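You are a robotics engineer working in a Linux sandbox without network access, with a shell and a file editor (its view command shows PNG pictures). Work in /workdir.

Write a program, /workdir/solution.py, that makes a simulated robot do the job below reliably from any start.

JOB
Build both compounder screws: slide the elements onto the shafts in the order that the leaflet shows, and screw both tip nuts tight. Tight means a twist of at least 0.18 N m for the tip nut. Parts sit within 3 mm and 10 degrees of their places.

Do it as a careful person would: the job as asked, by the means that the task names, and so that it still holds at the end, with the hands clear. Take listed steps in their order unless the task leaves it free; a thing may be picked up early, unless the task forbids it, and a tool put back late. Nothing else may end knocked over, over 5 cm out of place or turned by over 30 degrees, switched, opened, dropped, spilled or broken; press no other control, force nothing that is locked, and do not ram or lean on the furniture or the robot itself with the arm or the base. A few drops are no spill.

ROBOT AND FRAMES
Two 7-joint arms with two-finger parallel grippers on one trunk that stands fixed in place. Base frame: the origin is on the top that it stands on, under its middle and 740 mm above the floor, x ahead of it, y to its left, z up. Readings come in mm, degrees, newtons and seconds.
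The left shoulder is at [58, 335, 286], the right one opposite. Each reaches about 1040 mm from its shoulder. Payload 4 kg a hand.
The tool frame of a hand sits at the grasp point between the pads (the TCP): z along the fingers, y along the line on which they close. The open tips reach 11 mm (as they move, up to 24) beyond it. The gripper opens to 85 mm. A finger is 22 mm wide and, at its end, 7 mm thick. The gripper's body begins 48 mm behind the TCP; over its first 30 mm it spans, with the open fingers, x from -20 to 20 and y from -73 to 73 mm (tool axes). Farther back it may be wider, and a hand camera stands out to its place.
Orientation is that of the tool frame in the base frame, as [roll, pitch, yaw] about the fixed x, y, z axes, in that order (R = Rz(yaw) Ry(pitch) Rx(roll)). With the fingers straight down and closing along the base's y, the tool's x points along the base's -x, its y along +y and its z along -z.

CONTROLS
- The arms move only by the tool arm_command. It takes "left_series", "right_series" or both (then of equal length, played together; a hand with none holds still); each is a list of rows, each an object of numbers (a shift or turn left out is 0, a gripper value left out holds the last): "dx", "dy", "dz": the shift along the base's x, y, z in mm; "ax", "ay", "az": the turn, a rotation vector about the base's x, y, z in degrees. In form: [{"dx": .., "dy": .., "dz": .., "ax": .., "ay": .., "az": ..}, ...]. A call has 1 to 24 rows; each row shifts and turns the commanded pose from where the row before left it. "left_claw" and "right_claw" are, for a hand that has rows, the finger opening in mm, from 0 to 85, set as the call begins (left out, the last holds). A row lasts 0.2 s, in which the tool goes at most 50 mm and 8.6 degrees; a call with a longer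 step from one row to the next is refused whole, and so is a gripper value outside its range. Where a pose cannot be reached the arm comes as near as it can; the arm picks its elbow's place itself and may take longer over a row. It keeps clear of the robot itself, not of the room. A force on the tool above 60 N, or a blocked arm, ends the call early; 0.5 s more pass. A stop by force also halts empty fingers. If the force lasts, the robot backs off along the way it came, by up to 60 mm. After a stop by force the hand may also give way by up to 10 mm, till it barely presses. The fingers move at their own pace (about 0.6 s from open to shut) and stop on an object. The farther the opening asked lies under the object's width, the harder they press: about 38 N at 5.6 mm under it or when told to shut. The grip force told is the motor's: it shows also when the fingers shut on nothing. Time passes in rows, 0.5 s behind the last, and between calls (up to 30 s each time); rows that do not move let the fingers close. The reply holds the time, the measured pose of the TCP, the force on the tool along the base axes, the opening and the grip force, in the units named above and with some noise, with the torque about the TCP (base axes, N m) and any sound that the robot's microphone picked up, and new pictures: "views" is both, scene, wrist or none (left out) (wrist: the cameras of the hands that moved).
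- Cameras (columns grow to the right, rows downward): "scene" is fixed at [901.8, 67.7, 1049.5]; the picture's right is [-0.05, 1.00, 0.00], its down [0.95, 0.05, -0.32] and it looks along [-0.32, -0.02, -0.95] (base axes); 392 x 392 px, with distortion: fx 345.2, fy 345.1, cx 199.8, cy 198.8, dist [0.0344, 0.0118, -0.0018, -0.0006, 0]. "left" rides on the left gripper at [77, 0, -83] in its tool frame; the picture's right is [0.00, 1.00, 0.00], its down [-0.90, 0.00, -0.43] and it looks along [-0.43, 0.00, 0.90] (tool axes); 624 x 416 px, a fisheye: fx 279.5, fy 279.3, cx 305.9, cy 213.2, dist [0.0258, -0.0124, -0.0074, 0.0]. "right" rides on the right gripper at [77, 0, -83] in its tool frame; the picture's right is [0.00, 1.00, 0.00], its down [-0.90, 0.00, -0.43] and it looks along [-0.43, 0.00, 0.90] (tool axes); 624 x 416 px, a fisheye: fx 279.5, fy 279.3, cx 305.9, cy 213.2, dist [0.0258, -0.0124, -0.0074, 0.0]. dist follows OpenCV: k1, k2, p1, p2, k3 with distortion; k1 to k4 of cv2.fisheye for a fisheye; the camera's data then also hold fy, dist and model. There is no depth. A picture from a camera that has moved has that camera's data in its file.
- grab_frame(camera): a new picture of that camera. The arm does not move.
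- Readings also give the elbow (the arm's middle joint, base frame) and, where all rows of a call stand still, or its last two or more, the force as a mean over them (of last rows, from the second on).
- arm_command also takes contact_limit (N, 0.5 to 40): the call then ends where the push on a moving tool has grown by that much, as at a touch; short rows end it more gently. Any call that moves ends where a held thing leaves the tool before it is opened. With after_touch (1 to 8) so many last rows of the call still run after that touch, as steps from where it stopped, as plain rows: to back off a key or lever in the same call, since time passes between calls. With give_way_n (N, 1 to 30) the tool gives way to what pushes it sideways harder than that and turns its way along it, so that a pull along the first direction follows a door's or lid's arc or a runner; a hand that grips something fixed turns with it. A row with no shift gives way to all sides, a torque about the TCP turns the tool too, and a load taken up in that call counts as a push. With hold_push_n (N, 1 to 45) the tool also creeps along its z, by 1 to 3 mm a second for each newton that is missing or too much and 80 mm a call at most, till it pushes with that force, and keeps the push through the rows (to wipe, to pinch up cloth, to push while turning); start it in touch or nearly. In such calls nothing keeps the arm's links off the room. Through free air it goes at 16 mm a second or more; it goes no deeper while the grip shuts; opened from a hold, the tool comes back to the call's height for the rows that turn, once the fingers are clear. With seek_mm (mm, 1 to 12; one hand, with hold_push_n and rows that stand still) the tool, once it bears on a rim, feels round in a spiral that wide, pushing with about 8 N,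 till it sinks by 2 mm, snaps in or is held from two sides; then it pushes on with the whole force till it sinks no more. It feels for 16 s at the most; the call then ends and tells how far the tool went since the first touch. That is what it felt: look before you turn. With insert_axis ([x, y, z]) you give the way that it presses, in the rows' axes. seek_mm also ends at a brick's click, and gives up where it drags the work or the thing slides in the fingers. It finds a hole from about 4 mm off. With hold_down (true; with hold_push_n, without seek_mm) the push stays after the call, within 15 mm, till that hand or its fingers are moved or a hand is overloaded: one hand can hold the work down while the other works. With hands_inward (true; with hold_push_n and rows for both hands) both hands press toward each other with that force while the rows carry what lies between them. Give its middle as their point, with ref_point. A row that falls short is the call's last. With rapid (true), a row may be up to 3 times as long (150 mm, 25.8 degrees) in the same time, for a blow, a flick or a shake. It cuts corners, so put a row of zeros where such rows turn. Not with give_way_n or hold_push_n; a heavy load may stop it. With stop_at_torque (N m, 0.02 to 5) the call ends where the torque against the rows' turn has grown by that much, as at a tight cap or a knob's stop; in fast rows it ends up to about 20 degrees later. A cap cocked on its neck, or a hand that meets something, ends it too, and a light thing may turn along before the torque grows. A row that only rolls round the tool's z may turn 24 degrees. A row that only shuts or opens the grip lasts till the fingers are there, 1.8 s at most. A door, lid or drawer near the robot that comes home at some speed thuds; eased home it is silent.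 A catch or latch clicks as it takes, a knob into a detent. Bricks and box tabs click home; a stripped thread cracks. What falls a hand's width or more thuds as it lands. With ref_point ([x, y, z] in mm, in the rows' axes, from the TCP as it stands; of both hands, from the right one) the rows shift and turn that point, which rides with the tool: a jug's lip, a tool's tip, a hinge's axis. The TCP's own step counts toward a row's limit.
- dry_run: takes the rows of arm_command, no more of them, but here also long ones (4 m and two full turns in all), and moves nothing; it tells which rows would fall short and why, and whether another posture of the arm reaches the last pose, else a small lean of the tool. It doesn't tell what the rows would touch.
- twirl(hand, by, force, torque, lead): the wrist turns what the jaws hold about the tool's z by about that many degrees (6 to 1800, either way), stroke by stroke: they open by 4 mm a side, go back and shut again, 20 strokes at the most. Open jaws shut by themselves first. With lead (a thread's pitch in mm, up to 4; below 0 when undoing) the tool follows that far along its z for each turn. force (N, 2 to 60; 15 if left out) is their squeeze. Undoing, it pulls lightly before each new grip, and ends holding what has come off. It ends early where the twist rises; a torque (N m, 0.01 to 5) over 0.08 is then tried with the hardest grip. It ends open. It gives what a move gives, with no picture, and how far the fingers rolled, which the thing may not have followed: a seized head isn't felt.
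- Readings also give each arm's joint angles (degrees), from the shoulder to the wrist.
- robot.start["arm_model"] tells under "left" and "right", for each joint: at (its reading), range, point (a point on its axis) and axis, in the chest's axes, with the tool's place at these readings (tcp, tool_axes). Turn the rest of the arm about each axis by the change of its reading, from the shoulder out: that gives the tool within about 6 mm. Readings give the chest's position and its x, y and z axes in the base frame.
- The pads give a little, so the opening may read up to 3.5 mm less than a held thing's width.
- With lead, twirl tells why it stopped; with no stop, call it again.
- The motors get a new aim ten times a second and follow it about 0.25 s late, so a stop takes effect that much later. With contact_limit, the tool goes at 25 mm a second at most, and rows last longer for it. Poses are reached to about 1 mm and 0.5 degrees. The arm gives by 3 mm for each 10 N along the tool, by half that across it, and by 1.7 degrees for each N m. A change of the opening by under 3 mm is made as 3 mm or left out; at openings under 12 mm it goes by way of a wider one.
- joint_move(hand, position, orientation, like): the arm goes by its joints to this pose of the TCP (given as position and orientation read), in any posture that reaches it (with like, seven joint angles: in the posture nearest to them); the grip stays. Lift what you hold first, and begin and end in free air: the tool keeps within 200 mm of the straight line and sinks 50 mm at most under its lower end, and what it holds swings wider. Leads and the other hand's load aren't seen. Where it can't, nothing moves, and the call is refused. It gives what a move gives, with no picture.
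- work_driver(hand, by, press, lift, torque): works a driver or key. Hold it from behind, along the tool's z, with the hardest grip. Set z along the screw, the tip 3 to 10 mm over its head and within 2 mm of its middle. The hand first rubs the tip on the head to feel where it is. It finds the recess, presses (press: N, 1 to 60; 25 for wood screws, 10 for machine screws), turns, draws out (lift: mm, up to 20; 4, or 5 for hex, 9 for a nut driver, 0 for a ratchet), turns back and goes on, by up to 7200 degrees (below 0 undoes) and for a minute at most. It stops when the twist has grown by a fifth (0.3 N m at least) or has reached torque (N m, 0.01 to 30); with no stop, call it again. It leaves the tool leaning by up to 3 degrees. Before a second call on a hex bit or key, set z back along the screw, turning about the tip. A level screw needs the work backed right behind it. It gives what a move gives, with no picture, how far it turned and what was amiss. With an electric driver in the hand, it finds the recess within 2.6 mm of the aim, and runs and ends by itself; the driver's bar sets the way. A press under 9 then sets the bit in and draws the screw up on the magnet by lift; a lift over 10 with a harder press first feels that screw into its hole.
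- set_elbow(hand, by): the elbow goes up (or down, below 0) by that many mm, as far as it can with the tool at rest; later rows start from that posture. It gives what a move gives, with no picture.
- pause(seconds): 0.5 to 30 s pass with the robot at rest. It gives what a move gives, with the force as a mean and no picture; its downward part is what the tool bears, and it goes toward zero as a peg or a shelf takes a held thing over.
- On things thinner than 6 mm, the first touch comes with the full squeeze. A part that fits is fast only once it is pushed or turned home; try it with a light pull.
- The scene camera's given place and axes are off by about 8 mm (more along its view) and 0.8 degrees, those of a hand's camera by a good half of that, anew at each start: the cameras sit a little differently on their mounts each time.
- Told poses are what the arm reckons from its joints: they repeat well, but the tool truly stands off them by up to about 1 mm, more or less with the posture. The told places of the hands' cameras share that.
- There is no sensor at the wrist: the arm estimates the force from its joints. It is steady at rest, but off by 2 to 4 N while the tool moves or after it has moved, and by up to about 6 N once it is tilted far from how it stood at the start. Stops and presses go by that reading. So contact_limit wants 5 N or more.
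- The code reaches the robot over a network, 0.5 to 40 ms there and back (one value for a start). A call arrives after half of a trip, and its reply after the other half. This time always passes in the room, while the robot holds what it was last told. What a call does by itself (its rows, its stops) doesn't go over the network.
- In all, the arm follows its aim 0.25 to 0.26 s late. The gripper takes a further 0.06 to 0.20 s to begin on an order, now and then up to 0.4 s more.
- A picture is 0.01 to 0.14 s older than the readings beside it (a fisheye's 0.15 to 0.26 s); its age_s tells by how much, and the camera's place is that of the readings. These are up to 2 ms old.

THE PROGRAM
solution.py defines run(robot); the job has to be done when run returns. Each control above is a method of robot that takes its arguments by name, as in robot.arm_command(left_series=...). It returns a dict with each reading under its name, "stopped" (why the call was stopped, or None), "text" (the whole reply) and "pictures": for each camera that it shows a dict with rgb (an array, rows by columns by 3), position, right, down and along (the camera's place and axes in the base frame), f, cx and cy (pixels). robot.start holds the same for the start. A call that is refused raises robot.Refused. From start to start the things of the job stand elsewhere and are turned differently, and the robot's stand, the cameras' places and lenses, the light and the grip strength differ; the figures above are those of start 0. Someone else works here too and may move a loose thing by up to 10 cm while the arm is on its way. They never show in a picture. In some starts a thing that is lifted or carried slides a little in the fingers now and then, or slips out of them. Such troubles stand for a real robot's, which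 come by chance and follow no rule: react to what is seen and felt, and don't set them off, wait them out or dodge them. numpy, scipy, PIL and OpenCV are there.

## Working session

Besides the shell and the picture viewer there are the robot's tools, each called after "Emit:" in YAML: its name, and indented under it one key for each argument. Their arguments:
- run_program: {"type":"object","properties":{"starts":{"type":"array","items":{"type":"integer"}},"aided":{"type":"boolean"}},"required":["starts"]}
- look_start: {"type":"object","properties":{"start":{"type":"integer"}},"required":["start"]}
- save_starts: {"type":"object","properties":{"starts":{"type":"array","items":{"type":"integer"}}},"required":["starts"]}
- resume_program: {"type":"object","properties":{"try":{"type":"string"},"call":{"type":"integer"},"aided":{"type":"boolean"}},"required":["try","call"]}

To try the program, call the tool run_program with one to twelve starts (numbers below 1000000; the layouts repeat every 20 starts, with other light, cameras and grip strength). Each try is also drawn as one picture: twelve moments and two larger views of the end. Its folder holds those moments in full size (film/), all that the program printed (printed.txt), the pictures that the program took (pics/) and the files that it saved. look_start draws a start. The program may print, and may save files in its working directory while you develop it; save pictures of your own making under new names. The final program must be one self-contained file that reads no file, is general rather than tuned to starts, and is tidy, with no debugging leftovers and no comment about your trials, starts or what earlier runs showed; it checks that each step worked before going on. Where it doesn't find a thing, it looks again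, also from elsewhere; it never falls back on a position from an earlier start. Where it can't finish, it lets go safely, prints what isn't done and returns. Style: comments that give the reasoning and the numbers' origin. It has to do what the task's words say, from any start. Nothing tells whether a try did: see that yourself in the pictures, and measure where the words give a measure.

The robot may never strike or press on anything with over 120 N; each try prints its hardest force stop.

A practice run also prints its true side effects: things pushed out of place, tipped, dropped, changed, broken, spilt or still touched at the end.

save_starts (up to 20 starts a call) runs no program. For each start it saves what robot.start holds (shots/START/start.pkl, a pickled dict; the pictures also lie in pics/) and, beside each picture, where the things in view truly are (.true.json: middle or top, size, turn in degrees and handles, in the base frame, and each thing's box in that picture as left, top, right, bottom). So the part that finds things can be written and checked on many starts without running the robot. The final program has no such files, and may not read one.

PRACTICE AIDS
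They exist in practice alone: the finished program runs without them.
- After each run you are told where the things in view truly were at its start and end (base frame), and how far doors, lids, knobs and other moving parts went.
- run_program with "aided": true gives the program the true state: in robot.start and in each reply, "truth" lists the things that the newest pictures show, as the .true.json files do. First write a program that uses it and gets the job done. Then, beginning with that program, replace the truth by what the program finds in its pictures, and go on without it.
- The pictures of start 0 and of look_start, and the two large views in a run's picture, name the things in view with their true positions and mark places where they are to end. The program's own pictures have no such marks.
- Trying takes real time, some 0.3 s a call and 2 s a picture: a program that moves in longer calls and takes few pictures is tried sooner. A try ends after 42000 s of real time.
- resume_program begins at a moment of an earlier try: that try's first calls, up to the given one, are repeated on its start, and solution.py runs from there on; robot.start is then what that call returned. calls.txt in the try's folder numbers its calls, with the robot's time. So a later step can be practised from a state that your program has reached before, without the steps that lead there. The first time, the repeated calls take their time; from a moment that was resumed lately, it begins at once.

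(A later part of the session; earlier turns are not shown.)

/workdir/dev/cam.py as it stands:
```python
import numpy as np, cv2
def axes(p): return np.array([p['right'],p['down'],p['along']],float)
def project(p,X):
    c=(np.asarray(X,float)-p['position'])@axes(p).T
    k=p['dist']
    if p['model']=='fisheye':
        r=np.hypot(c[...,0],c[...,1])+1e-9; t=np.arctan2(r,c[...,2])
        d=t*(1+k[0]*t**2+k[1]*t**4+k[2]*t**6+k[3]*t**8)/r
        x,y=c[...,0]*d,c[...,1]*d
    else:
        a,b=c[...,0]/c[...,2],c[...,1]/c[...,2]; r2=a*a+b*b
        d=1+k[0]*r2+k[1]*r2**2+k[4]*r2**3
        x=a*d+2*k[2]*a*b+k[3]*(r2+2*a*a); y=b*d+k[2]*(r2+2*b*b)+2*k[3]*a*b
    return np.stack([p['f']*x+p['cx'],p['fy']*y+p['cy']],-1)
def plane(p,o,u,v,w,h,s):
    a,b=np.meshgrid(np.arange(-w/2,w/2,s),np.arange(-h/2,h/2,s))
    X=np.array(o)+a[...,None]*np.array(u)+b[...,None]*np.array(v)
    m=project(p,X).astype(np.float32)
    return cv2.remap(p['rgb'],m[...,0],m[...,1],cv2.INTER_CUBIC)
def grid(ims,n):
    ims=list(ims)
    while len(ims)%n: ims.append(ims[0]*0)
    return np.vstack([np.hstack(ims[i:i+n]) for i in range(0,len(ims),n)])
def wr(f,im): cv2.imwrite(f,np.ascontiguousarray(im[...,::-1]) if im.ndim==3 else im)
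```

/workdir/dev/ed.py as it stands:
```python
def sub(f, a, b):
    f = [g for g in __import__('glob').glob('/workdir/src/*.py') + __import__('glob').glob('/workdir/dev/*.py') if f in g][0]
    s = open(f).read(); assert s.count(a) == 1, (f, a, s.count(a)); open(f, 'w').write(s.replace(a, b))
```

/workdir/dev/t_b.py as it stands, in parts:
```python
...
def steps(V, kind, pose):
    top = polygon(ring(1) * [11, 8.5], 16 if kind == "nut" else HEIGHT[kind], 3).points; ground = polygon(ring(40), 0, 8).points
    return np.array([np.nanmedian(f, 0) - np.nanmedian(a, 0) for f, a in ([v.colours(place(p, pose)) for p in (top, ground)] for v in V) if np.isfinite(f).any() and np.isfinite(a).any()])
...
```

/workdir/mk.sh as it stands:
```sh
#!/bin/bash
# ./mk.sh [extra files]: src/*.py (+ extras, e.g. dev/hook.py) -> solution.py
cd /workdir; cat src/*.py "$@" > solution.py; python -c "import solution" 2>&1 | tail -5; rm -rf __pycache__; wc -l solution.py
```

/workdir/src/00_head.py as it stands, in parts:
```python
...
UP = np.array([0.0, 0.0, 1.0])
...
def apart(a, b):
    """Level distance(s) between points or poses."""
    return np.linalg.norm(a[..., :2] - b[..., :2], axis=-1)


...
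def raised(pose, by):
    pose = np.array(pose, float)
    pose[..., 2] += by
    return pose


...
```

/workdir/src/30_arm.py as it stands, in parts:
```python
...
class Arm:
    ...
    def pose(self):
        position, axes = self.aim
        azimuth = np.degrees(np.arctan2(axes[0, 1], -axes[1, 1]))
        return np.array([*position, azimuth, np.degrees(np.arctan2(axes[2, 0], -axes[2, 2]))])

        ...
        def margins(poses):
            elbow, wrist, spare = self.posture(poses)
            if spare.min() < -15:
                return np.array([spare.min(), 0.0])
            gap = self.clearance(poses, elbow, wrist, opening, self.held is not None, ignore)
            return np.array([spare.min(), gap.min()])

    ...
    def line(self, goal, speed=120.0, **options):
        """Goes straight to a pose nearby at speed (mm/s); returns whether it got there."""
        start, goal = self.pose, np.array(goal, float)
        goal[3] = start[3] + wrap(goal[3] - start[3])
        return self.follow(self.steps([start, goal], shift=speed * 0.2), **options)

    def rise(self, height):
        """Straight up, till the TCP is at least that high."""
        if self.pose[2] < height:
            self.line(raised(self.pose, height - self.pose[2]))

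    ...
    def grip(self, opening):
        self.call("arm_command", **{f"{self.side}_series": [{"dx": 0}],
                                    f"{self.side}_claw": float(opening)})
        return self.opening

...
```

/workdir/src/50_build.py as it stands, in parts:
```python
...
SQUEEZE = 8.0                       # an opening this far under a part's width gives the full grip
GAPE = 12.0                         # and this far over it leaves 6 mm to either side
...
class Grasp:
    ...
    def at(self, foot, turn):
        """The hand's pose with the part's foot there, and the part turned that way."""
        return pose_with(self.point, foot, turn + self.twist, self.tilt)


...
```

```bash
cd /workdir && sed -n 285,378p src/30_arm.py; cat dev/hook.py; cat dev/sum.sh
```

```text
                via[:, 4] = via[:, 4].clip(-40, 65)
                corners = [start, *via, end]
            if (margins(self.steps(corners, shift=15)) >= needed).all():
                ways.append(corners)
                if attempt == 0 or len(ways) == 8:
                    break
        if not ways:
            raise Setback(f"the {self.side} arm finds no free way")
        return min(ways, key=lambda corners: len(self.steps(corners)))

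    def play(self, poses, **options):
        """Sends poses as rows, and returns whether they ran to their end."""
        position, axes = self.aim
        rows = []
        for pose in poses:
            turn = Rotation.from_matrix(tool_axes(pose) @ axes.T).as_rotvec(degrees=True)
            values = np.r_[pose[:3] - position, turn].round(4).tolist()
            rows.append(dict(zip(("dx", "dy", "dz", "ax", "ay", "az"), values)))
            position, axes = np.array(pose[:3]), tool_axes(pose)
        reply = self.call("arm_command", **{f"{self.side}_series": rows}, **options)
        # The tool wanders by about 0.5 mm round its aim, so a reading corrects the aim in part only;
        # after a stop or a row that fell short, the aim is where the tool got.
        at, turned = self.measured()
        ended = not reply["stopped"] and np.linalg.norm(at - position) < 4
        slip = Rotation.from_matrix(turned @ axes.T).as_rotvec(degrees=True)
        ended = ended and np.linalg.norm(slip) < 2.5
        gain = 0.15 if ended else 1.0
        self.aim = position + gain * (at - position), turn_matrix(gain * slip) @ axes
        return ended

    def lift_elbow(self):
        """Raises the elbow, unless that takes it over the shoulder, which winds up joints 1 and 3."""
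        elbow, wrist, _ = self.posture(self.pose[None])
        outward = (elbow[0] - self.shoulder)[:2] @ unit((wrist[0] - self.shoulder)[:2])
        if outward * np.sign(self.read("joint angles")[1]) > 50:
            self.call("set_elbow", hand=self.side, by=300)

    def unwind(self, spot):
        """Goes straight to a spot in free air, turning the last joint back to its middle on the way."""
        joints, goal = self.read("joint angles"), self.pose
        goal[:3] = spot
        goal[3] -= joints[6] * self.chain(joints)[3][6, 2]
        self.follow(self.steps([self.pose, goal]))
        self.lift_elbow()

    def wake(self):
        """From any start posture to one on its own side, with the elbow up and no joint near its end."""
        self.rise(CLEAR_HEIGHT)
        # An upper arm that leans back is first raised over a near hand; it then swings straight forward.
        for reach in (480,) if self.read("joint angles")[1] > 0 else (220, 480):
            self.unwind([*(self.shoulder + heading(np.copysign(25.0, self.shoulder[1])) * reach)[:2], CLEAR_HEIGHT])

    def park(self):
        self.travel(self.parking)
        self.bench.working = None

    def travel(self, goal, opening=None, ignore=()):
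        """Goes to a pose through free air, raising the elbow wherever the rows would let it sag."""
        if self.bench.working not in (None, self):
            self.bench.working.park()
        self.bench.working = self
        options = {} if opening is None else {f"{self.side}_claw": float(opening)}
        widest = max(self.opening, opening or 0)
        for _ in range(3):
            if self.read("joint angles")[1] < 0:
                self.wake()
            poses = self.steps(self.route(goal, widest, ignore))
            ended = True
            while len(poses) and ended:
                count = self.safe_rows(poses[:24], widest, ignore)
                if count < min(len(poses), 4):
                    self.lift_elbow()
                    count = max(self.safe_rows(poses[:24], widest, ignore), 2)
                ended = self.play(poses[:count], **options)
                poses = poses[count:]
            sag = self.posture(self.pose[None])[0][0, 2] - self.read("elbow")[2]
            if sag > 14:
                self.lift_elbow()
            if ended:
                return
            if self.reply["stopped"]:
                break
        raise Setback(f"the {self.side} arm did not get there: {self.reply['stopped'] or 'out of reach'}")

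    def safe_rows(self, poses, opening, ignore):
        """How many of these rows keep nearly the room that was planned with the elbow up."""
        loaded = self.held is not None
        elbow, wrist, spare = self.predict(poses)
        gap = self.clearance(poses, elbow, wrist, opening, loaded, ignore)
        high, wrist, _ = self.posture(poses)
        planned = self.clearance(poses, high, wrist, opening, loaded, ignore)
        good = (gap > np.minimum(planned - 4, 20)) & (spare > 4) & (elbow[:, 2] > high[:, 2] - 70)
        return int(np.cumprod(good).sum())



# ======== development hook (not part of the final program)
import pickle, sys, time, traceback
np.set_printoptions(precision=1, suppress=True, linewidth=250)
LOG = []; KIND = {'lon': 'long', 'sho': 'short', 'kne': 'kneading', 'too': 'toothed', 'tip': 'nut'}; B = [None]
def now(): return '%.0f' % B[0].arms[0].reply['time_s']
def short(x):
    if isinstance(x, Grasp): return f'<{x.arm.side[0]} {short(x.part)} az{x.twist + x.part.pose[3]:.0f} t{x.tilt:.0f} l{x.lift:.0f} s{x.shaft} f{x.flip}>'
    if isinstance(x, Part): return f'{x.kind}{x.pose.round(1).tolist()}/{x.score:.2f}/{x.failures}' + (f'/LEAN{x.lean:.0f}m{x.middle:.0f}' if x.lean else '')
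    if isinstance(x, Arm): return x.side[0]
    if isinstance(x, View): return 'v'
    if isinstance(x, (list, tuple)): return '(' + ' '.join(map(short, x)) + ')'
    if isinstance(x, (float, np.floating)): return '%.2f' % x
    if isinstance(x, np.ndarray): return str(x.round(1).tolist())
    return str(x)[:60]
def trace(cls, *names):
    for name in names:
        def wrapped(self, *a, _f=getattr(cls, name), _n=name, **k):
            try: r = _f(self, *a, **k)
            except Exception as e: print(now(), _n, short(a), 'RAISED', repr(e)); raise
            print(now(), _n, short(a), '->', short(r))
            if _n == 'scan': print('   parts', short(B[0].parts), 'trays', short(B[0].trays), 'stand', short(B[0].stand), 'leaf', short(B[0].leaflet), B[0].leaflet_doubt, [short(a.mount) for a in B[0].arms])
            return r
        setattr(cls, name, wrapped)
trace(Builder, *[n for n in ('pick', 'set_down', 'carry', 'thread', 'slide_on', 'tighten', 'choose', 'search_shaft') if hasattr(Builder, n)])
trace(Lookout, *[n for n in ('scan', 'seek', 'check', 'find_large_things', 'inspect', 'suspects') if hasattr(Lookout, n)])
_call, _look, _init, _run = Arm.call, Arm.look, Bench.__init__, run
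def init(self): _init(self); B[0] = self
def call(self, control, **k):
    try: return _call(self, control, **k)
    finally:
        r = self.reply
        ex = {n: v for n, v in r.items() if not n.startswith(('left_', 'right_', 'chest', 'time', 'text', 'pic', 'truth', 'stopped', 'arm_m', 'hardest')) and 'allow' not in n and (control != 'set_elbow' or 'reach' not in n)}
        if ex or r['stopped'] or control == 'twirl' or 'contact_limit' in k:
            print('    .' if not ex and 'as was asked' in (r['stopped'] or 'as was asked') else '    NOTE', now(), self.side[0], control[:5], short(self.read('position')), 'F', short(self.read('contact_force')), 'q', self.read('joint angles').round().astype(int).tolist(), 'w', self.opening, (r['stopped'] or '').replace('stopped in row', '')[:70], ex or '')
def look(self):
    v = _look(self); LOG.append(dict(v.picture, cam=self.side, tag=sys._getframe(1).f_code.co_name, tag2=sys._getframe(2).f_code.co_name, truth=self.reply.get('truth', []), tool=v.tool, width=v.opening, mount=self.mount, t=self.reply['time_s'])); return v
Arm.call, Arm.look, Bench.__init__ = call, look, init
def run(robot):
    t = time.process_time()
    try: _run(robot)
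    except Exception: print('CRASH', traceback.format_exc()[-1500:])
    finally:
        pickle.dump(LOG, open('views.pkl', 'wb')); print('cpu', round(time.process_time() - t), 'sim', now(), 'pics', len(LOG)); print('\n' * 3 + ' ' * 2500)
#!/bin/bash
# sum.sh RUN [max lines]: the notable lines of each try
for d in /workdir/runs/$1*; do echo "== $(basename $d)"; grep -E "RAISED|NOTE|Giving|CRASH|NOT done|seek|inspect|TRUE|FORCED|cpu|set_down|search_shaft" $d/printed.txt | grep -vE "twirl|^[0-9]+ check" | sed -E 's/ F \[[^]]*\] q \[[^]]*\]//' | cut -c1-${3:-190} | head -${2:-40}; done
```

```bash
cd /workdir && wc -l runs/022_start876/printed.txt && cut -c1-200 runs/022_start876/printed.txt | awk '$1+0>700 || 1' | sed -n 1,400p | grep -v "best_grasp\|travel" | tail -90
```

```text
277 runs/022_start876/printed.txt
1082 choose (long (0 1)) -> <r long[351.3, -84.1, 4.0, 148.0]/0.52/0 az178 t0 l10 s0 f0>
1094 check (long[351.4, -84.3, 4.0, 147.2]/0.52/0 (v) (12 12 0 90)) -> None
1097 check (long[351.4, -84.3, 4.0, 147.8]/0.52/0 (v v) (1.50 1.50 0 5)) -> None
    . 1099 r arm_c [351.8, -84.2, 36.3] F [1.6, 0.2, -0.5] q [27, 37, -18, 118, 23, 28, 115] w 47.2  
1102 pick (<r long[351.4, -84.3, 4.0, 147.8]/0.52/0 az178 t0 l10 s0 f0> (0 1)) -> <r long[351.4, -84.3, 4.0, 147.8]/0.52/0 az177 t0 l10 s0 f0>
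1105 FORCED mid long [398.5, -0.6, 224.2, 93.0, -0.0]
    NOTE 1106 r arm_c [399.4, -0.5, 224.0] F [0.6, -0.5, -0.8] q [43, 26, -2, 88, 1, 66, 48] w 43.5  {'heard': 'thud'}
Trying again: forced drop.
1126 scan ((v v v v) [398.5, -0.6, 0.0] 200) -> None
   parts (long[401.3, 5.3, 0.0, 48.2]/0.61/0 short[321.2, -235.9, 4.0, 169.1]/0.50/0 short[404.7, -237.3, 0.0, 159.9]/0.46/0 toothed[799.7, 304.7, 4.0, 4.4]/0.54/0 toothed[767.9, 441.0, 0.0, 117.5]/0.
1126 seek (long [398.5, -0.6, 224.2]) -> None
1126 choose (long (0 1)) -> <r long[401.3, 5.3, 0.0, 48.2]/0.61/0 az108 t30 l14 s0 f0>
1138 check (long[401.4, 5.2, 0.0, 47.8]/0.61/0 (v) (12 12 0 90)) -> None
1141 check (long[401.4, 5.1, 0.0, 48.1]/0.61/0 (v v) (1.50 1.50 0 5)) -> None
    . 1143 r arm_c [403.1, -0.4, 39.3] F [-0.2, 0.1, -1.7] q [13, 46, -18, 109, -39, 28, 118] w 47.2  
1146 pick (<r long[401.4, 5.1, 0.0, 48.1]/0.61/0 az108 t30 l14 s0 f0> (0 1)) -> <r long[401.4, 5.1, 0.0, 48.1]/0.61/0 az108 t30 l14 s0 f0>
1148 carry (<r long[401.4, 5.1, 0.0, 48.1]/0.61/0 az108 t30 l14 s0 f0>) -> [413.4, 85.2, 177.0]
    . 1153 r arm_c [416.1, 80.2, 206.9] F [0.8, -0.5, -1.4] q [25, 34, -13, 88, -28, 55, 93] w 34.5  
1153 thread (<r long[401.4, 5.1, 0.0, 48.1]/0.61/0 az108 t30 l14 s0 f0> [413.4, 85.2, 177.0]) -> [413.4, 85.2, 177.0]
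    . 1156 r arm_c [415.6, 80.0, 150.4] F [-0.5, -0.2, -2.0] q [25, 38, -13, 92, -30, 48, 98] w 34.5  
1162 slide_on (<r long[401.4, 5.1, 0.0, 48.1]/0.61/0 az108 t30 l14 s0 f0> [413.4, 85.2, 177.0]) -> None
1162 choose (long (1)) -> None
1183 scan ((v v v v) [283.3, -148.1, 0.0] 200) -> None
   parts (short[321.2, -236.2, 4.0, 168.6]/0.49/0 short[404.5, -237.4, 0.0, 158.3]/0.43/0 toothed[799.7, 304.7, 4.0, 4.4]/0.54/0 toothed[767.9, 441.0, 0.0, 117.5]/0.53/0 nut[141.3, -227.2, 0.0, 45.0]/
1183 suspects ((v v v v) long [283.3, -148.1, 0.0]) -> ()
1229 scan ((v v v v) [704.2, 291.1, 0.0] 200) -> None
   parts (short[321.2, -236.2, 4.0, 168.6]/0.49/0 short[404.5, -237.4, 0.0, 158.3]/0.43/0 toothed[767.8, 440.8, 0.0, 116.9]/0.60/0 toothed[799.5, 304.8, 4.0, 4.6]/0.52/0 nut[730.3, 184.0, 4.0, 33.8]/0
1229 suspects ((v v v v) long [704.2, 291.1, 0.0]) -> ()
1269 scan ((v v v v) [602.8, 135.0, 0.0] 200) -> None
   parts (short[321.2, -236.2, 4.0, 168.6]/0.49/0 short[404.5, -237.4, 0.0, 158.3]/0.43/0 toothed[767.8, 440.8, 0.0, 116.9]/0.60/0 toothed[798.7, 305.4, 4.0, 5.3]/0.56/0 nut[141.3, -227.2, 0.0, 45.0]/
1269 suspects ((v v v v) long [602.8, 135.0, 0.0]) -> ([686.8, -65.0, 0.0] [801.8, 50.0, 0.0])
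1308 inspect (long [686.8, -65.0, 0.0]) -> False
   TRUE [('knead', [474.0, 167.0, 169.0], 11, 58.0), ('long ', [1183.0, -811.0, -723.0], 90, 134.0)]
1349 inspect (long [801.8, 50.0, 0.0]) -> False
   TRUE [('knead', [474.0, 167.0, 169.0], 11, 58.0), ('long ', [1183.0, -811.0, -723.0], 90, 134.0)]
1378 scan ((v v v v) [443.7, -138.8, 0.0] 200) -> None
   parts (short[404.5, -237.7, 0.0, 159.1]/0.50/0 short[321.0, -236.4, 4.0, 169.1]/0.47/0 toothed[767.8, 440.8, 0.0, 116.9]/0.60/0 toothed[798.7, 305.4, 4.0, 5.3]/0.56/0 nut[141.3, -227.2, 0.0, 45.0]/
1378 suspects ((v v v v) long [443.7, -138.8, 0.0]) -> ()
1417 scan ((v v v v) [863.4, 301.2, 0.0] 200) -> None
   parts (short[404.5, -237.7, 0.0, 159.1]/0.50/0 short[321.0, -236.4, 4.0, 169.1]/0.47/0 toothed[768.1, 440.0, 0.0, 116.7]/0.54/0 toothed[799.7, 304.2, 4.0, 4.2]/0.48/0 nut[730.4, 183.5, 4.0, 168.8]/
1417 suspects ((v v v v) long [863.4, 301.2, 0.0]) -> ([1062.4, 316.2, 0.0])
1417 inspect (long [1062.4, 316.2, 0.0]) -> False
   TRUE [('knead', [474.0, 167.0, 169.0], 11, 58.0), ('long ', [1183.0, -811.0, -723.0], 90, 134.0)]
1456 scan ((v v v v) [283.4, 115.1, 0.0] 200) -> None
   parts (short[404.5, -237.7, 0.0, 159.1]/0.50/0 short[321.0, -236.4, 4.0, 169.1]/0.47/0 toothed[768.1, 440.0, 0.0, 116.7]/0.54/0 toothed[799.7, 304.2, 4.0, 4.2]/0.48/0 nut[730.4, 183.5, 4.0, 168.8]/
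1456 suspects ((v v v v) long [283.4, 115.1, 0.0]) -> ()
1491 scan ((v v v) [124.3, -158.7, 0.0] 200) -> None
   parts (short[404.5, -237.7, 0.0, 159.1]/0.50/0 short[321.0, -236.0, 4.0, 165.9]/0.39/0 toothed[768.1, 440.0, 0.0, 116.7]/0.54/0 toothed[799.7, 304.2, 4.0, 4.2]/0.48/0 nut[141.5, -227.2, 0.0, 78.8]/
1491 suspects ((v v v) long [124.3, -158.7, 0.0]) -> ()
1530 scan ((v v v v) [544.1, 281.4, 0.0] 200) -> None
   parts (short[404.5, -237.7, 0.0, 159.1]/0.50/0 short[321.0, -236.0, 4.0, 165.9]/0.39/0 toothed[768.1, 440.0, 0.0, 116.7]/0.54/0 toothed[799.7, 304.2, 4.0, 4.2]/0.48/0 nut[141.5, -227.2, 0.0, 78.8]/
1530 suspects ((v v v v) long [544.1, 281.4, 0.0]) -> ([730.1, 185.4, 4.0] [440.1, 81.4, 19.0])
1568 inspect (long [730.1, 185.4, 4.0]) -> False
   TRUE [('knead', [474.0, 167.0, 169.0], 11, 58.0), ('long ', [1183.0, -811.0, -723.0], 90, 134.0), ('tip n', [730.0, 184.0, 18.0], 0, 60.0)]
1607 inspect (long [440.1, 81.4, 19.0]) -> False
   TRUE [('long ', [413.0, 85.0, 116.0], 180, 56.0), ('long ', [413.0, 85.0, 43.0], 0, 57.0), ('short', [413.0, 85.0, 67.0], 0, -125.0), ('knead', [413.0, 85.0, 89.0], 0, -129.0), ('knead', [474.0, 16
1632 scan ((v v v v) [433.2, 284.8, 0.0] 200) -> None
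   parts (short[404.5, -237.7, 0.0, 159.1]/0.50/0 short[321.0, -236.0, 4.0, 165.9]/0.39/0 toothed[768.1, 440.0, 0.0, 116.7]/0.54/0 toothed[799.7, 304.2, 4.0, 4.2]/0.48/0 nut[141.5, -227.2, 0.0, 78.8]/
1632 suspects ((v v v v) long [433.2, 284.8, 0.0]) -> ()
1666 scan ((v v v v) [274.1, 11.0, 0.0] 200) -> None
   parts (short[404.5, -237.7, 0.0, 159.1]/0.50/0 short[321.0, -236.0, 4.0, 165.9]/0.39/0 toothed[768.1, 440.0, 0.0, 116.7]/0.54/0 toothed[799.7, 304.2, 4.0, 4.2]/0.48/0 nut[141.5, -227.2, 0.0, 78.8]/
1666 suspects ((v v v v) long [274.1, 11.0, 0.0]) -> ([468.1, 210.0, 19.0])
1707 inspect (long [468.1, 210.0, 19.0]) -> False
   TRUE [('knead', [474.0, 167.0, 169.0], 11, 58.0), ('long ', [1183.0, -811.0, -723.0], 90, 134.0)]
1732 scan ((v v v v) [693.8, 451.0, 0.0] 200) -> None
   parts (short[404.5, -237.7, 0.0, 159.1]/0.50/0 short[321.0, -236.0, 4.0, 165.9]/0.39/0 toothed[768.5, 440.8, 0.0, 117.1]/0.61/0 toothed[800.3, 304.9, 4.0, 4.2]/0.51/0 nut[141.5, -227.2, 0.0, 78.8]/
1732 suspects ((v v v v) long [693.8, 451.0, 0.0]) -> ()
1765 scan ((v v v v) [453.1, -34.6, 0.0] 200) -> None
   parts (long[329.2, -227.1, 4.0, 162.9]/0.34/0 long[408.4, -228.3, 0.0, 161.5]/0.29/0 toothed[768.5, 440.8, 0.0, 117.1]/0.61/0 toothed[800.3, 304.9, 4.0, 4.2]/0.51/0 nut[141.5, -227.2, 0.0, 78.8]/0.
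1765 suspects ((v v v v) long [453.1, -34.6, 0.0]) -> ([406.1, -234.6, 0.0] [326.1, -232.6, 4.0])
1810 inspect (long [406.1, -234.6, 0.0]) -> False
   TRUE [('short', [404.0, -238.0, 9.0], 0, 160.0), ('knead', [474.0, 167.0, 169.0], 11, 58.0), ('long ', [1183.0, -811.0, -723.0], 90, 134.0)]
1851 inspect (long [326.1, -232.6, 4.0]) -> False
   TRUE [('knead', [474.0, 167.0, 169.0], 11, 58.0), ('long ', [1183.0, -811.0, -723.0], 90, 134.0), ('short', [321.0, -236.0, 13.0], 0, -10.0)]
1880 scan ((v v v v) [294.0, -308.4, 0.0] 200) -> None
   parts (short[404.5, -237.5, 0.0, 159.3]/0.43/0 short[321.3, -236.2, 4.0, 168.8]/0.38/0 toothed[768.5, 440.8, 0.0, 117.1]/0.61/0 toothed[800.3, 304.9, 4.0, 4.2]/0.51/0 nut[730.3, 183.7, 4.0, 320.4]/
1880 suspects ((v v v v) long [294.0, -308.4, 0.0]) -> ()
1922 scan ((v v v v) [713.7, 131.6, 0.0] 200) -> None
   parts (short[404.5, -237.5, 0.0, 159.3]/0.43/0 short[321.3, -236.2, 4.0, 168.8]/0.38/0 toothed[768.5, 440.8, 0.0, 117.1]/0.61/0 toothed[798.7, 304.8, 4.0, 4.0]/0.60/0 nut[729.3, 184.7, 4.0, 45.0]/0
1922 suspects ((v v v v) long [713.7, 131.6, 0.0]) -> ()
1922 seek (long None) -> None
1922 choose (long (1)) -> None
Giving up: no long part is to be found within reach.
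Shaft 1: NOT done, it lacks toothed, short, nut.
Shaft 2: NOT done, it lacks long, toothed, short, nut.
cpu 566 sim 1941 pics 220



                                                                                                                                                                                                        
```

```bash
cd /workdir && grep -v "^   parts" runs/022_start876/printed.txt | cut -c1-210 | awk '{t=($1=="."||$1=="NOTE")?$2:$1} (t+0>=760 && t+0<=1082) {p=1} (t+0>1082){p=0} p' | head -90
```

```text
795 inspect (kneading [571.1, 280.4, 4.0]) -> True
   TRUE [('long ', [302.0, 135.0, 17.0], 90, 88.0), ('knead', [572.0, 280.0, 21.0], 16, 59.0), ('long ', [1183.0, -811.0, -723.0], 90, 134.0)]
795 seek (kneading [570.1, 281.4, 186.6]) -> None
795 choose (kneading (0 1)) -> <l kneading[184.1, -154.1, 4.0, 141.5]/0.49/0 az171 t0 l4 s0 f0>
810 check (kneading[183.8, -154.3, 4.0, 139.8]/0.49/0 (v) (12 12 0 90)) -> None
813 check (kneading[183.8, -154.1, 4.0, 140.4]/0.49/0 (v v) (1.50 1.50 0 5)) -> None
    . 815 l arm_c [183.8, -154.5, 29.5] F [1.7, 0.1, 0.2] q [69, 46, -10, 95, 11, 40, 106] w 46.8  
818 pick (<l kneading[183.8, -154.1, 4.0, 140.4]/0.49/0 az170 t0 l4 s0 f0> (0 1)) -> <l kneading[183.8, -154.1, 4.0, 140.4]/0.49/0 az170 t0 l4 s0 f0>
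829 carry (<l kneading[183.8, -154.1, 4.0, 140.4]/0.49/0 az170 t0 l4 s0 f0>) -> [412.5, 85.6, 177.0]
    . 833 l arm_c [411.6, 84.9, 193.8] F [-1.4, 0.2, -0.9] q [60, 25, 36, 100, -17, 60, -101] w 34.5  
833 thread (<l kneading[183.8, -154.1, 4.0, 140.4]/0.49/0 az170 t0 l4 s0 f0> [412.5, 85.6, 177.0]) -> [412.5, 85.6, 177.0]
    . 837 l arm_c [413.2, 85.5, 137.8] F [2.5, 0.9, -0.4] q [58, 30, 33, 105, -21, 51, -98] w 34.5  
842 slide_on (<l kneading[183.8, -154.1, 4.0, 140.4]/0.49/0 az170 t0 l4 s0 f0> [412.5, 85.6, 177.0]) -> None
842 choose (kneading (1)) -> <l kneading[571.3, 280.1, 4.0, 331.5]/0.52/0/LEAN17m17 az331 t0 l10 sNone f0.0>
    . 848 l arm_c [570.8, 280.3, 36.1] F [0.6, 0.0, -0.8] q [11, 46, 9, 92, -9, 43, 30] w 47.5  
    NOTE 851 l arm_c [569.9, 279.8, 94.2] F [0.6, -2.0, -0.4] q [11, 40, 9, 90, -8, 50, 29] w 27.5  3 (left hand): the held thing left the tool; the commanded pose is no 
851 pick (<l kneading[571.3, 280.1, 4.0, 331.5]/0.52/0/LEAN17m17 az331 t0 l10 sNone f0.0> (1)) RAISED Lost('the part slipped out of the fingers')
Trying again: the part slipped out of the fingers.
868 scan ((v v v v) [569.9, 279.8, 0.0] 200) -> None
868 seek (kneading [569.9, 279.8, 94.2]) -> None
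868 choose (kneading (1)) -> <l kneading[573.7, 276.7, 4.0, 61.2]/0.39/0 az111 t10 l10 s1 f0>
881 check (kneading[573.3, 275.9, 4.0, 60.6]/0.39/0 (v) (12 12 0 90)) -> None
883 check (kneading[573.6, 275.8, 4.0, 60.0]/0.39/0 (v v) (1.50 1.50 0 5)) -> None
    . 886 l arm_c [574.4, 273.9, 38.2] F [0.7, -0.9, 1.0] q [22, 50, 19, 85, -7, 52, -115] w 47.2  
888 pick (<l kneading[573.6, 275.8, 4.0, 60.0]/0.39/0 az110 t10 l10 s1 f0> (1)) -> <l kneading[573.6, 275.8, 4.0, 60.0]/0.39/0 az111 t10 l10 s1 f0>
891 carry (<l kneading[573.6, 275.8, 4.0, 60.0]/0.39/0 az111 t10 l10 s1 f0>) -> [472.2, 165.9, 177.0]
    . 896 l arm_c [472.2, 163.7, 207.5] F [-0.8, -2.0, -0.2] q [40, 29, 20, 90, -2, 69, -125] w 34.0  15 (left hand): the force on the tool changed by as much as was asked 
896 thread (<l kneading[573.6, 275.8, 4.0, 60.0]/0.39/0 az111 t10 l10 s1 f0> [472.2, 165.9, 177.0]) -> [472.2, 165.9, 177.0]
    . 897 l arm_c [473.0, 163.0, 207.3] F [-1.2, -1.0, 0.0] q [40, 29, 21, 90, -2, 69, -125] w 34.0  3 (left hand): the force on the tool changed by as much as was asked; 
    . 898 l arm_c [472.7, 163.3, 207.3] F [-0.9, -0.7, 0.6] q [40, 29, 21, 90, -2, 69, -125] w 34.0  3 (left hand): the force on the tool changed by as much as was asked; 
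    . 901 l arm_c [472.7, 164.3, 207.2] F [-1.0, 0.0, -0.5] q [41, 29, 21, 89, -2, 70, -127] w 34.0  4 (left hand): the force on the tool changed by as much as was asked; 
    . 902 l arm_c [473.2, 164.2, 207.1] F [-1.1, -0.6, 0.4] q [41, 29, 21, 89, -2, 70, -127] w 34.0  3 (left hand): the force on the tool changed by as much as was asked; 
    . 905 l arm_c [473.0, 163.9, 207.1] F [0.9, -1.2, 0.7] q [40, 28, 20, 90, -1, 68, -123] w 34.0  4 (left hand): the force on the tool changed by as much as was asked; 
    . 906 l arm_c [472.3, 163.9, 207.2] F [1.5, -0.4, 0.8] q [41, 28, 20, 90, -1, 68, -123] w 34.0  3 (left hand): the force on the tool changed by as much as was asked; 
    . 909 l arm_c [473.6, 163.9, 207.1] F [0.9, -1.8, 1.5] q [41, 30, 22, 89, -3, 70, -129] w 34.0  4 (left hand): the force on the tool changed by as much as was asked; 
    . 910 l arm_c [473.1, 163.9, 207.2] F [1.5, -2.1, -0.2] q [41, 30, 22, 89, -3, 70, -130] w 34.0  3 (left hand): the force on the tool changed by as much as was asked; 
    . 913 l arm_c [472.7, 164.4, 207.2] F [0.5, 0.3, -0.1] q [40, 28, 20, 90, -1, 68, -121] w 34.0  4 (left hand): the force on the tool changed by as much as was asked; 
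    . 914 l arm_c [471.9, 164.9, 207.3] F [1.1, -0.2, -0.1] q [41, 28, 20, 91, 0, 68, -121] w 34.0  3 (left hand): the force on the tool changed by as much as was asked; 
    . 918 l arm_c [473.3, 163.6, 206.9] F [-0.3, -1.7, 0.5] q [41, 30, 23, 88, -4, 71, -132] w 34.0  4 (left hand): the force on the tool changed by as much as was asked; 
    . 919 l arm_c [473.4, 163.8, 206.9] F [0.1, -2.3, 0.9] q [41, 30, 23, 88, -4, 71, -132] w 34.0  3 (left hand): the force on the tool changed by as much as was asked; 
    . 922 l arm_c [472.7, 163.7, 206.8] F [0.5, -0.8, 0.2] q [40, 28, 19, 92, 0, 66, -118] w 34.0  4 (left hand): the force on the tool changed by as much as was asked; 
    . 923 l arm_c [472.6, 164.0, 206.8] F [-0.8, -0.3, 0.2] q [40, 28, 19, 91, 0, 67, -117] w 34.0  3 (left hand): the force on the tool changed by as much as was asked; 
    . 926 l arm_c [473.4, 164.3, 206.9] F [-0.7, -1.8, 1.5] q [41, 30, 24, 88, -6, 72, -136] w 34.0  4 (left hand): the force on the tool changed by as much as was asked; 
    . 928 l arm_c [472.8, 164.5, 206.9] F [-0.2, -1.7, 1.8] q [42, 30, 24, 88, -5, 71, -136] w 34.0  3 (left hand): the force on the tool changed by as much as was asked; 
    . 931 l arm_c [472.4, 163.6, 206.6] F [-0.4, -1.9, 0.0] q [40, 28, 19, 91, 1, 67, -114] w 34.0  4 (left hand): the force on the tool changed by as much as was asked; 
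    . 932 l arm_c [472.3, 163.6, 206.6] F [0.0, -2.0, 0.5] q [41, 27, 19, 92, 1, 66, -114] w 34.0  3 (left hand): the force on the tool changed by as much as was asked; 
936 slide_on (<l kneading[573.6, 275.8, 4.0, 60.0]/0.39/0 az111 t10 l10 s1 f0> [472.2, 165.9, 177.0]) -> None
936 choose (long (0 1)) -> <r long[302.1, 135.0, 0.0, 359.4]/0.35/0/LEAN90m17 az479 t45 l14 sNone f0.0>
    . 953 r arm_c [307.2, 126.3, 37.6] F [-1.4, 0.3, -0.5] q [21, 54, -23, 107, -61, 30, 141] w 55.2  
955 pick (<r long[302.1, 135.0, 0.0, 359.4]/0.35/0/LEAN90m17 az479 t45 l14 sNone f0.0> (0 1)) -> <r long[302.1, 135.0, 0.0, 359.4]/0.35/0/LEAN90m17 az479 t45 l14 sNone f0.0>
    . 963 r arm_c [323.1, -51.1, 36.9] F [0.3, 1.2, -0.2] q [82, 50, 22, 103, 16, 51, 43] w 30.0  13 (right hand): the force on the tool changed by as much as was aske 
988 scan ((v v v v) [332.6, -67.3, 0.0] 200) -> None
988 suspects ((v v v v) long [332.6, -67.3, 0.0]) -> ([335.6, -72.3, 4.0] [486.6, -267.3, 0.0])
1025 inspect (long [335.6, -72.3, 4.0]) -> True
   TRUE [('long ', [335.0, -72.0, 21.0], 90, -60.0), ('knead', [474.0, 167.0, 169.0], 11, 58.0), ('long ', [1183.0, -811.0, -723.0], 90, 134.0)]
1025 seek (long [332.6, -67.3, 4.0]) -> None
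1025 set_down (<r long[302.1, 135.0, 0.0, 359.4]/0.35/0/LEAN90m17 az479 t45 l14 sNone f0.0>) -> None
1025 choose (long (0 1)) -> <r long[335.4, -71.7, 4.0, 30.2]/0.35/0/LEAN90m18 az30 t-20 l4 sNone f0.0>
    . 1040 r arm_c [339.2, -71.2, 31.5] F [-0.2, 1.1, -1.3] q [51, 46, 17, 99, -17, 57, 5] w 47.2  
1043 pick (<r long[335.4, -71.7, 4.0, 30.2]/0.35/0/LEAN90m18 az30 t-20 l4 sNone f0.0> (0 1)) -> <r long[335.4, -71.7, 4.0, 30.2]/0.35/0/LEAN90m18 az30 t-20 l4 sNone f0.0>
    . 1055 r arm_c [356.6, -87.8, 27.1] F [-0.1, 1.1, -1.9] q [6, 67, -10, 84, -28, 79, 155] w 34.5  13 (right hand): the force on the tool changed by as much as was aske 
1082 scan ((v v v v) [348.4, -82.8, 0.0] 200) -> None
1082 seek (long [348.4, -82.8, 4.0]) -> None
1082 set_down (<r long[335.4, -71.7, 4.0, 30.2]/0.35/0/LEAN90m18 az30 t-20 l4 sNone f0.0>) -> None
1082 choose (long (0 1)) -> <r long[351.3, -84.1, 4.0, 148.0]/0.52/0 az178 t0 l10 s0 f0>
```

```bash
cd /workdir && ls runs | tr '\n' ' ' | cut -c1-1200; echo; for d in runs/013* runs/014* runs/016* runs/017* runs/018* runs/019* runs/022*; do [ -f $d/printed.txt ] || continue; grep -v "^   parts" $d/printed.txt | awk -v D=$(basename $d) '/left the tool/ {s=$2" "$5$6$7; f=1; insp=0; next} /FORCED/ {s="F "$1" "$5$6$7; f=1; insp=0; next} f&&/ inspect /{insp++} f&&/ seek /{print D, s, "->", $1, $3, "insp", insp; f=0}'; done | cut -c1-110 | head -80
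```

```text
002_start0 003_start0 004_start0 005_start0 006_start0 007_start0 008_start0 009_start25 010_start116 010_start135 010_start32 010_start46 010_start67 010_start83 011_start0 012_start141 012_start162 012_start183 012_start204 012_start228 012_start249 012_start270 012_start291 012_start313 012_start334 013_start400 013_start421 013_start442 013_start463 014_start463 015_start507 015_start524 015_start546 015_start569 016_start421 016_start463 017_start605 017_start626 017_start647 018_start708 018_start729 018_start750 018_start771 018_start792 018_start813 018_start834 018_start855 019_start864 019_start876 019_start897 019_start918 019_start939 020_start729 021_start729 022_start864 022_start876 022_start918 022_start939 

013_start400 329 [199.4,-79.3,89.8] -> 356 (long insp 0
013_start421 386 [762.8,210.8,88.1] -> 403 (toothed insp 0
013_start421 483 [138.3,-84.7,90.4] -> 508 (short insp 0
013_start421 569 [568.7,278.6,96.9] -> 590 (short insp 0
013_start421 698 [554.6,10.9,242.5] -> 716 (nut insp 0
016_start421 416 [662.0,143.1,160.1] -> 432 (toothed insp 0
017_start605 147 [350.3,-90.1,234.7] -> 204 (long insp 1
017_start605 450 [128.9,31.7,90.7] -> 481 (kneading insp 0
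017_start605 525 [293.6,-38.5,147.5] -> 550 (kneading insp 0
017_start605 767 [378.2,62.8,157.0] -> 790 (toothed insp 0
017_start605 F 846 [327.2,-19.3,48.7, -> 876 (short insp 0
017_start605 894 [300.3,-28.8,89.8] -> 920 (short insp 0
017_start605 1303 [668.1,-423.6,158.0] -> 1323 (nut insp 0
017_start626 F 188 [694.8,155.2,74.3, -> 256 (long insp 1
017_start626 F 323 [238.4,-212.2,73.0, -> 385 (short insp 1
017_start626 F 529 [535.8,237.2,239.4, -> 582 (long insp 1
017_start626 F 838 [762.4,191.8,74.3, -> 857 (toothed insp 0
017_start626 F 1069 [757.4,187.3,62.9, -> 1096 (nut insp 0
017_start647 F 404 [592.2,397.2,75.2, -> 468 (long insp 1
017_start647 F 654 [557.2,-294.7,57.1, -> 716 (short insp 1
017_start647 F 840 [611.0,-431.4,71.6, -> 897 (nut insp 1
017_start647 F 1200 [617.9,-328.3,56.8, -> 1260 (nut insp 1
018_start771 489 [417.0,-11.4,180.0] -> 551 (short insp 1
018_start771 895 [450.4,27.9,209.1] -> 914 (nut insp 0
018_start792 541 [192.0,-135.9,89.1] -> 569 (short insp 0
018_start792 855 [299.6,-276.4,119.4] -> 879 (nut insp 0
018_start813 180 [499.2,-212.4,94.8] -> 195 (long insp 0
018_start813 366 [497.8,192.0,165.3] -> 383 (long insp 0
018_start855 137 [407.7,-178.7,95.2] -> 161 (long insp 0
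018_start855 556 [278.0,-16.9,88.2] -> 578 (short insp 0
019_start864 F 137 [402.3,-67.3,163.6, -> 297 (long insp 3
019_start864 F 385 [329.0,-5.4,239.4, -> 462 (long insp 1
019_start864 F 564 [421.6,93.2,234.5, -> 984 (short insp 8
019_start864 F 1074 [507.7,123.3,217.7, -> 1090 (kneading insp 0
019_start864 F 1410 [343.3,10.8,318.3, -> 1580 (long insp 3
019_start876 140 [370.2,-77.5,98.7] -> 164 (long insp 0
019_start876 F 218 [425.4,6.9,222.4, -> 380 (long insp 3
019_start876 F 426 [391.5,48.8,307.2, -> 552 (short insp 2
019_start876 F 767 [496.3,141.5,223.4, -> 911 (short insp 2
019_start876 F 1042 [500.2,133.1,228.0, -> 1102 (long insp 1
019_start876 F 1362 [510.3,214.2,234.0, -> 2053 (toothed insp 7
019_start897 F 182 [465.0,94.5,264.4, -> 331 (long insp 3
019_start897 F 384 [392.6,-34.7,215.2, -> 408 (short insp 0
019_start897 F 460 [435.9,-52.5,176.4, -> 484 (short insp 0
019_start897 F 622 [442.3,27.4,216.6, -> 645 (kneading insp 0
019_start897 832 [300.6,-105.0,94.4] -> 857 (long insp 0
019_start897 F 918 [539.0,118.3,256.7, -> 940 (toothed insp 0
019_start897 996 [779.8,367.6,88.9] -> 1015 (toothed insp 0
019_start897 1038 [697.3,324.3,130.0] -> 1056 (toothed insp 0
019_start897 F 1102 [404.8,-1.8,198.5, -> 1129 (short insp 0
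019_start897 1194 [640.6,268.1,88.3] -> 1218 (short insp 0
019_start897 F 1302 [536.0,68.0,175.2, -> 1354 (nut insp 1
019_start918 F 146 [331.6,73.4,215.2, -> 273 (long insp 2
019_start918 354 [560.9,115.1,153.1] -> 371 (short insp 0
019_start918 F 426 [376.5,71.1,250.0, -> 443 (short insp 0
019_start918 F 546 [359.1,183.2,233.2, -> 562 (kneading insp 0
019_start939 F 141 [388.4,9.8,219.6, -> 170 (long insp 0
019_start939 F 222 [310.4,-14.1,245.9, -> 247 (long insp 0
019_start939 F 409 [327.0,-76.6,168.0, -> 473 (short insp 1
019_start939 F 570 [487.5,141.8,279.9, -> 1030 (kneading insp 0
022_start864 F 141 [372.5,-88.1,176.7, -> 160 (long insp 0
022_start864 F 213 [401.8,-11.9,192.7, -> 525 (long insp 4
022_start864 F 589 [551.3,176.0,179.5, -> 606 (short insp 0
022_start864 F 699 [458.3,56.2,241.3, -> 753 (kneading insp 1
022_start864 F 880 [430.4,-1.7,214.4, -> 901 (kneading insp 0
022_start864 F 964 [553.8,173.8,208.7, -> 982 (long insp 0
022_start864 F 1206 [528.2,209.0,207.2, -> 1221 (toothed insp 0
022_start864 F 1280 [464.8,92.4,270.2, -> 2059 (toothed insp 7
022_start876 154 [385.6,-50.5,147.3] -> 212 (long insp 1
022_start876 234 [522.2,130.2,202.1] -> 298 (long insp 1
022_start876 F 356 [390.9,-12.1,223.3, -> 431 (long insp 1
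022_start876 F 740 [570.1,281.4,186.6, -> 795 (kneading insp 1
022_start876 851 [569.9,279.8,94.2] -> 868 (kneading insp 0
022_start876 F 1105 [398.5,-0.6,224.2, -> 1126 (long insp 0
022_start918 F 159 [397.3,29.3,220.5, -> 183 (long insp 0
022_start918 F 285 [538.0,106.3,216.6, -> 1347 (short insp 15
022_start918 F 1404 [444.8,106.4,241.0, -> 1428 (short insp 0
022_start918 F 1489 [398.8,42.3,225.9, -> 1513 (kneading insp 0
022_start918 F 1567 [524.0,117.8,235.4, -> 1590 (kneading insp 0
022_start918 F 1756 [464.6,140.9,235.6, -> 1771 (toothed insp 0
```

```bash
cd /workdir && cat dev/ed.py dev/e_force.py; cat dev/data.py | head -50
```

```text
def sub(f, a, b):
    f = [g for g in __import__('glob').glob('/workdir/src/*.py') + __import__('glob').glob('/workdir/dev/*.py') if f in g][0]
    s = open(f).read(); assert s.count(a) == 1, (f, a, s.count(a)); open(f, 'w').write(s.replace(a, b))

# ======== development only: lets go of parts on purpose, to exercise the recovery
_carry = Builder.carry; _rng = [None]; _count = {}
def carry(self, g):
    arm, bench, part = g.arm, self.bench, g.part
    if _rng[0] is None: _rng[0] = np.random.default_rng(int(self.robot.start['left_position'][0] * 10) % 1000)
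    rng = _rng[0]; key = sum(map(len, bench.stacks))
    if key in _count or rng.random() > (1 if part.kind == 'nut' else 0.6):
        _count[key] = 1
        return _carry(self, g)
    _count[key] = 1
    mode = rng.choice(['tumble', 'stud', 'sight', 'mid'], p=MODES)
    if mode == 'tumble':
        spots = np.c_[part.foot[:2] + rng.uniform(-130, 130, (600, 2)), np.full(600, rng.choice([35, 45, 60]))]
        spots = spots[(np.min([beyond(spots, t, TRAY) for t in bench.trays], 0) < -8) & (bench.distance(spots * [1, 1, 0]) > 30)]
        poses = pose_with(g.point, spots, rng.uniform(0, 360, len(spots)), min(g.tilt + 62, 65))
        cost = arm.strain(poses, 60, True)
        if not len(cost) or not np.isfinite(cost.min()): return _carry(self, g)
        arm.travel(poses[np.argmin(np.maximum(cost, 0.3))])
    elif mode == 'mid':
        goal = sight_pose(bench.shaft(g.shaft, STUD_TOP), g.point, 30, bench.stand[3] + g.flip + g.twist, g.tilt)
        poses = arm.steps(arm.route(goal, 40, ()), shift=10)
        d = np.cumsum(np.linalg.norm(np.diff(poses[:, :3], axis=0), axis=1))
        arm.travel(poses[np.searchsorted(d, d[-1] * rng.uniform(0.55, 0.98))])
    else:
        stud = _carry(self, g)
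        if mode == 'stud': arm.travel(g.at(stud + UP * 14, bench.stand[3] + g.flip + rng.choice([0, 20])), ignore=[g.shaft])
    print(now(), 'FORCED', mode, part.kind, short(arm.pose))
    arm.held = None; arm.grip(g.width + 8)
    raise Lost('forced drop', arm.pose[:3])
Builder.carry = carry
_inspect = Lookout.inspect
def inspect(self, kind, foot):
    r = _inspect(self, kind, foot)
    print('   TRUE', [(t['name'][:5], t['centre'], t['tilt'], t['yaw']) for t in LOG[-1]['truth'] if t['name'][:3] in KIND and (5 < t['tilt'] < 175 or apart(np.array(t['centre']), foot) < 30)])
    return r
Lookout.inspect = inspect
MODES = [0.0, 0.1, 0.2, 0.7]
import pickle, glob, os, sys, time, json, warnings
sys.path.insert(0, '/workdir/dev')
from cam import grid, wr, plane
for f in sorted(glob.glob('/workdir/src/*.py')): exec(compile(open(f).read(), f, 'exec'))
np.set_printoptions(precision=2, suppress=True, linewidth=200)
RUNS = [os.path.dirname(f)[14:] for f in sorted(glob.glob('/workdir/runs/0*/log.pkl')) if f[14:17] in ('009', '010', '012') and os.path.getsize(f) > 2e7]
def log(run): return pickle.load(open(glob.glob(f'/workdir/runs/{run}/log.pkl')[0], 'rb'))
KIND = {'lon': 'long', 'sho': 'short', 'kne': 'kneading', 'too': 'toothed', 'tip': 'nut'}
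MOUNTS = pickle.load(open('/workdir/dev/mounts.pkl', 'rb')) if os.path.exists('/workdir/dev/mounts.pkl') else {}
def view(p, run=None): return View(p, p['tool'], MOUNTS.get((run, p['cam']), np.zeros(6)).copy(), p['width'])
def things(L, word):
    out = {}
    for p in L:
        for t in p['truth']:
            if word in t['name']: out.setdefault(t['name'], t)
    return list(out.values())
def parts(p): return [(KIND[t['name'][:3]], np.array([*t['centre'][:2], t['foot_top_z'][0], t['yaw']]), t['tilt']) for t in p['truth'] if t['name'][:3] in KIND]
def draw(im, v, pts, col=(255, 0, 0), s=1, o=(0, 0)):
    for x, y in v.project(np.asarray(pts, float).reshape(-1, 3)): cv2.circle(im, (int(round((x - o[0] + .5) * s - .5)), int(round((y - o[1] + .5) * s - .5))), 1 if s > 2 else 0, col, -1)
def crop(v, c, r, s, pts=None, text=''):
    x, y = v.project(np.array([c], float))[0].round().astype(int)
    im = cv2.resize(cv2.getRectSubPix(v.picture['rgb'], (2 * r + 1, 2 * r + 1), (float(x), float(y))), None, fx=s, fy=s, interpolation=cv2.INTER_CUBIC)
    if pts is not None: draw(im, v, pts, s=s, o=(x - r, y - r))
    cv2.putText(im, text, (2, 11), 0, .4, (255, 0, 255)); return im
CAL = {k: v for i in '01' for k, v in pickle.load(open(f'/workdir/dev/cal{i}.pkl', 'rb')).items()}
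def cview(p, run): return View(p, p['tool'], CAL[run, p['cam']], p['width'])
warnings.simplefilter('ignore')
def pics(run): return pickle.load(open(glob.glob(f'/workdir/runs/{run}/views.pkl')[0], 'rb'))
def pview(p): return View(p, p['tool'], p['mount'], p['width'])
```

```bash
cd /workdir && cp -r src /tmp/src_before_low && cat > /tmp/e1.py <<'EOF'
import sys; sys.path.insert(0, '/workdir/dev')
from ed import sub
sub('50_build', '''            arm.grip(width + GAPE)
            # The fingers as a gauge: closed 2.5 mm above a seated element's top, they must meet nothing.
            arm.rise(grasp.at(axis + UP * (top + 2.5 - grasp.lift), turn)[2])
            if arm.grip(width - SQUEEZE) < width - SQUEEZE + 2:
''', '''            if self.feels_bare(arm, gauge, width):
''')
sub('50_build', '''        arm.held = None             # on the shaft it can't get lost
''', '''        # The shaft has to be bare down to 2.5 mm above a seated element's top, or as low as the hand gets.
        gauge = grasp.at(axis + UP * max(top + 2.5 - grasp.lift, low[2]), turn)[2]
        arm.held = None             # on the shaft it can't get lost
''')
sub('50_build', '''    def search_shaft(self, kind, shaft):
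''', '''    @staticmethod
    def feels_bare(arm, height, width):
        """The fingers as a gauge: closed every 12 mm on the way to that height, do they meet no element?"""
        for level in (*np.arange(arm.pose[2], height + 3, -12), height):
            arm.grip(width + GAPE)
            free = arm.line(raised(arm.pose, level - arm.pose[2]), 25, contact_limit=8)
            if arm.grip(width - SQUEEZE) > width - SQUEEZE + 2 or not free:
                return False
        return True

    def search_shaft(self, kind, shaft):
''')
sub('50_build', '''(apart(sight, part.foot) + behind) / 150''', '''(apart(sight, part.foot) + 1.5 * behind.clip(0)) / 150''')
sub('30_arm', '''        start = self.pose
        # A way can't keep''', '''        def free(corners):
            return (margins(self.steps(corners, shift=15)) >= needed).all()

        start = self.pose
        # A way can't keep''')
sub('30_arm', '''            if (margins(self.steps(corners, shift=15)) >= needed).all():
                ways''', '''            if free(corners):
                ways''')
sub('30_arm', '''        return min(ways, key=lambda corners: len(self.steps(corners)))
''', '''        way = min(ways, key=lambda corners: len(self.steps(corners)))
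        return self.lowered(way, free) if self.held else way

    def lowered(self, corners, free):
        """The same way, as low as there is room for: a part that slips then doesn't fall far, and stays upright."""
        way = [corners[0], *self.steps(corners)]
        for i in range(1, len(way) - 1):
            lower = (raised(way[i], by) for by in np.arange(min(way[0][2], way[-1][2]) - way[i][2], -5, 20))
            way[i] = next((pose for pose in lower if free([way[i - 1], pose, way[i + 1]])), way[i])
        return way
''')
EOF
python /tmp/e1.py && bash mk.sh dev/hook.py
```

```text
1675 solution.py
```

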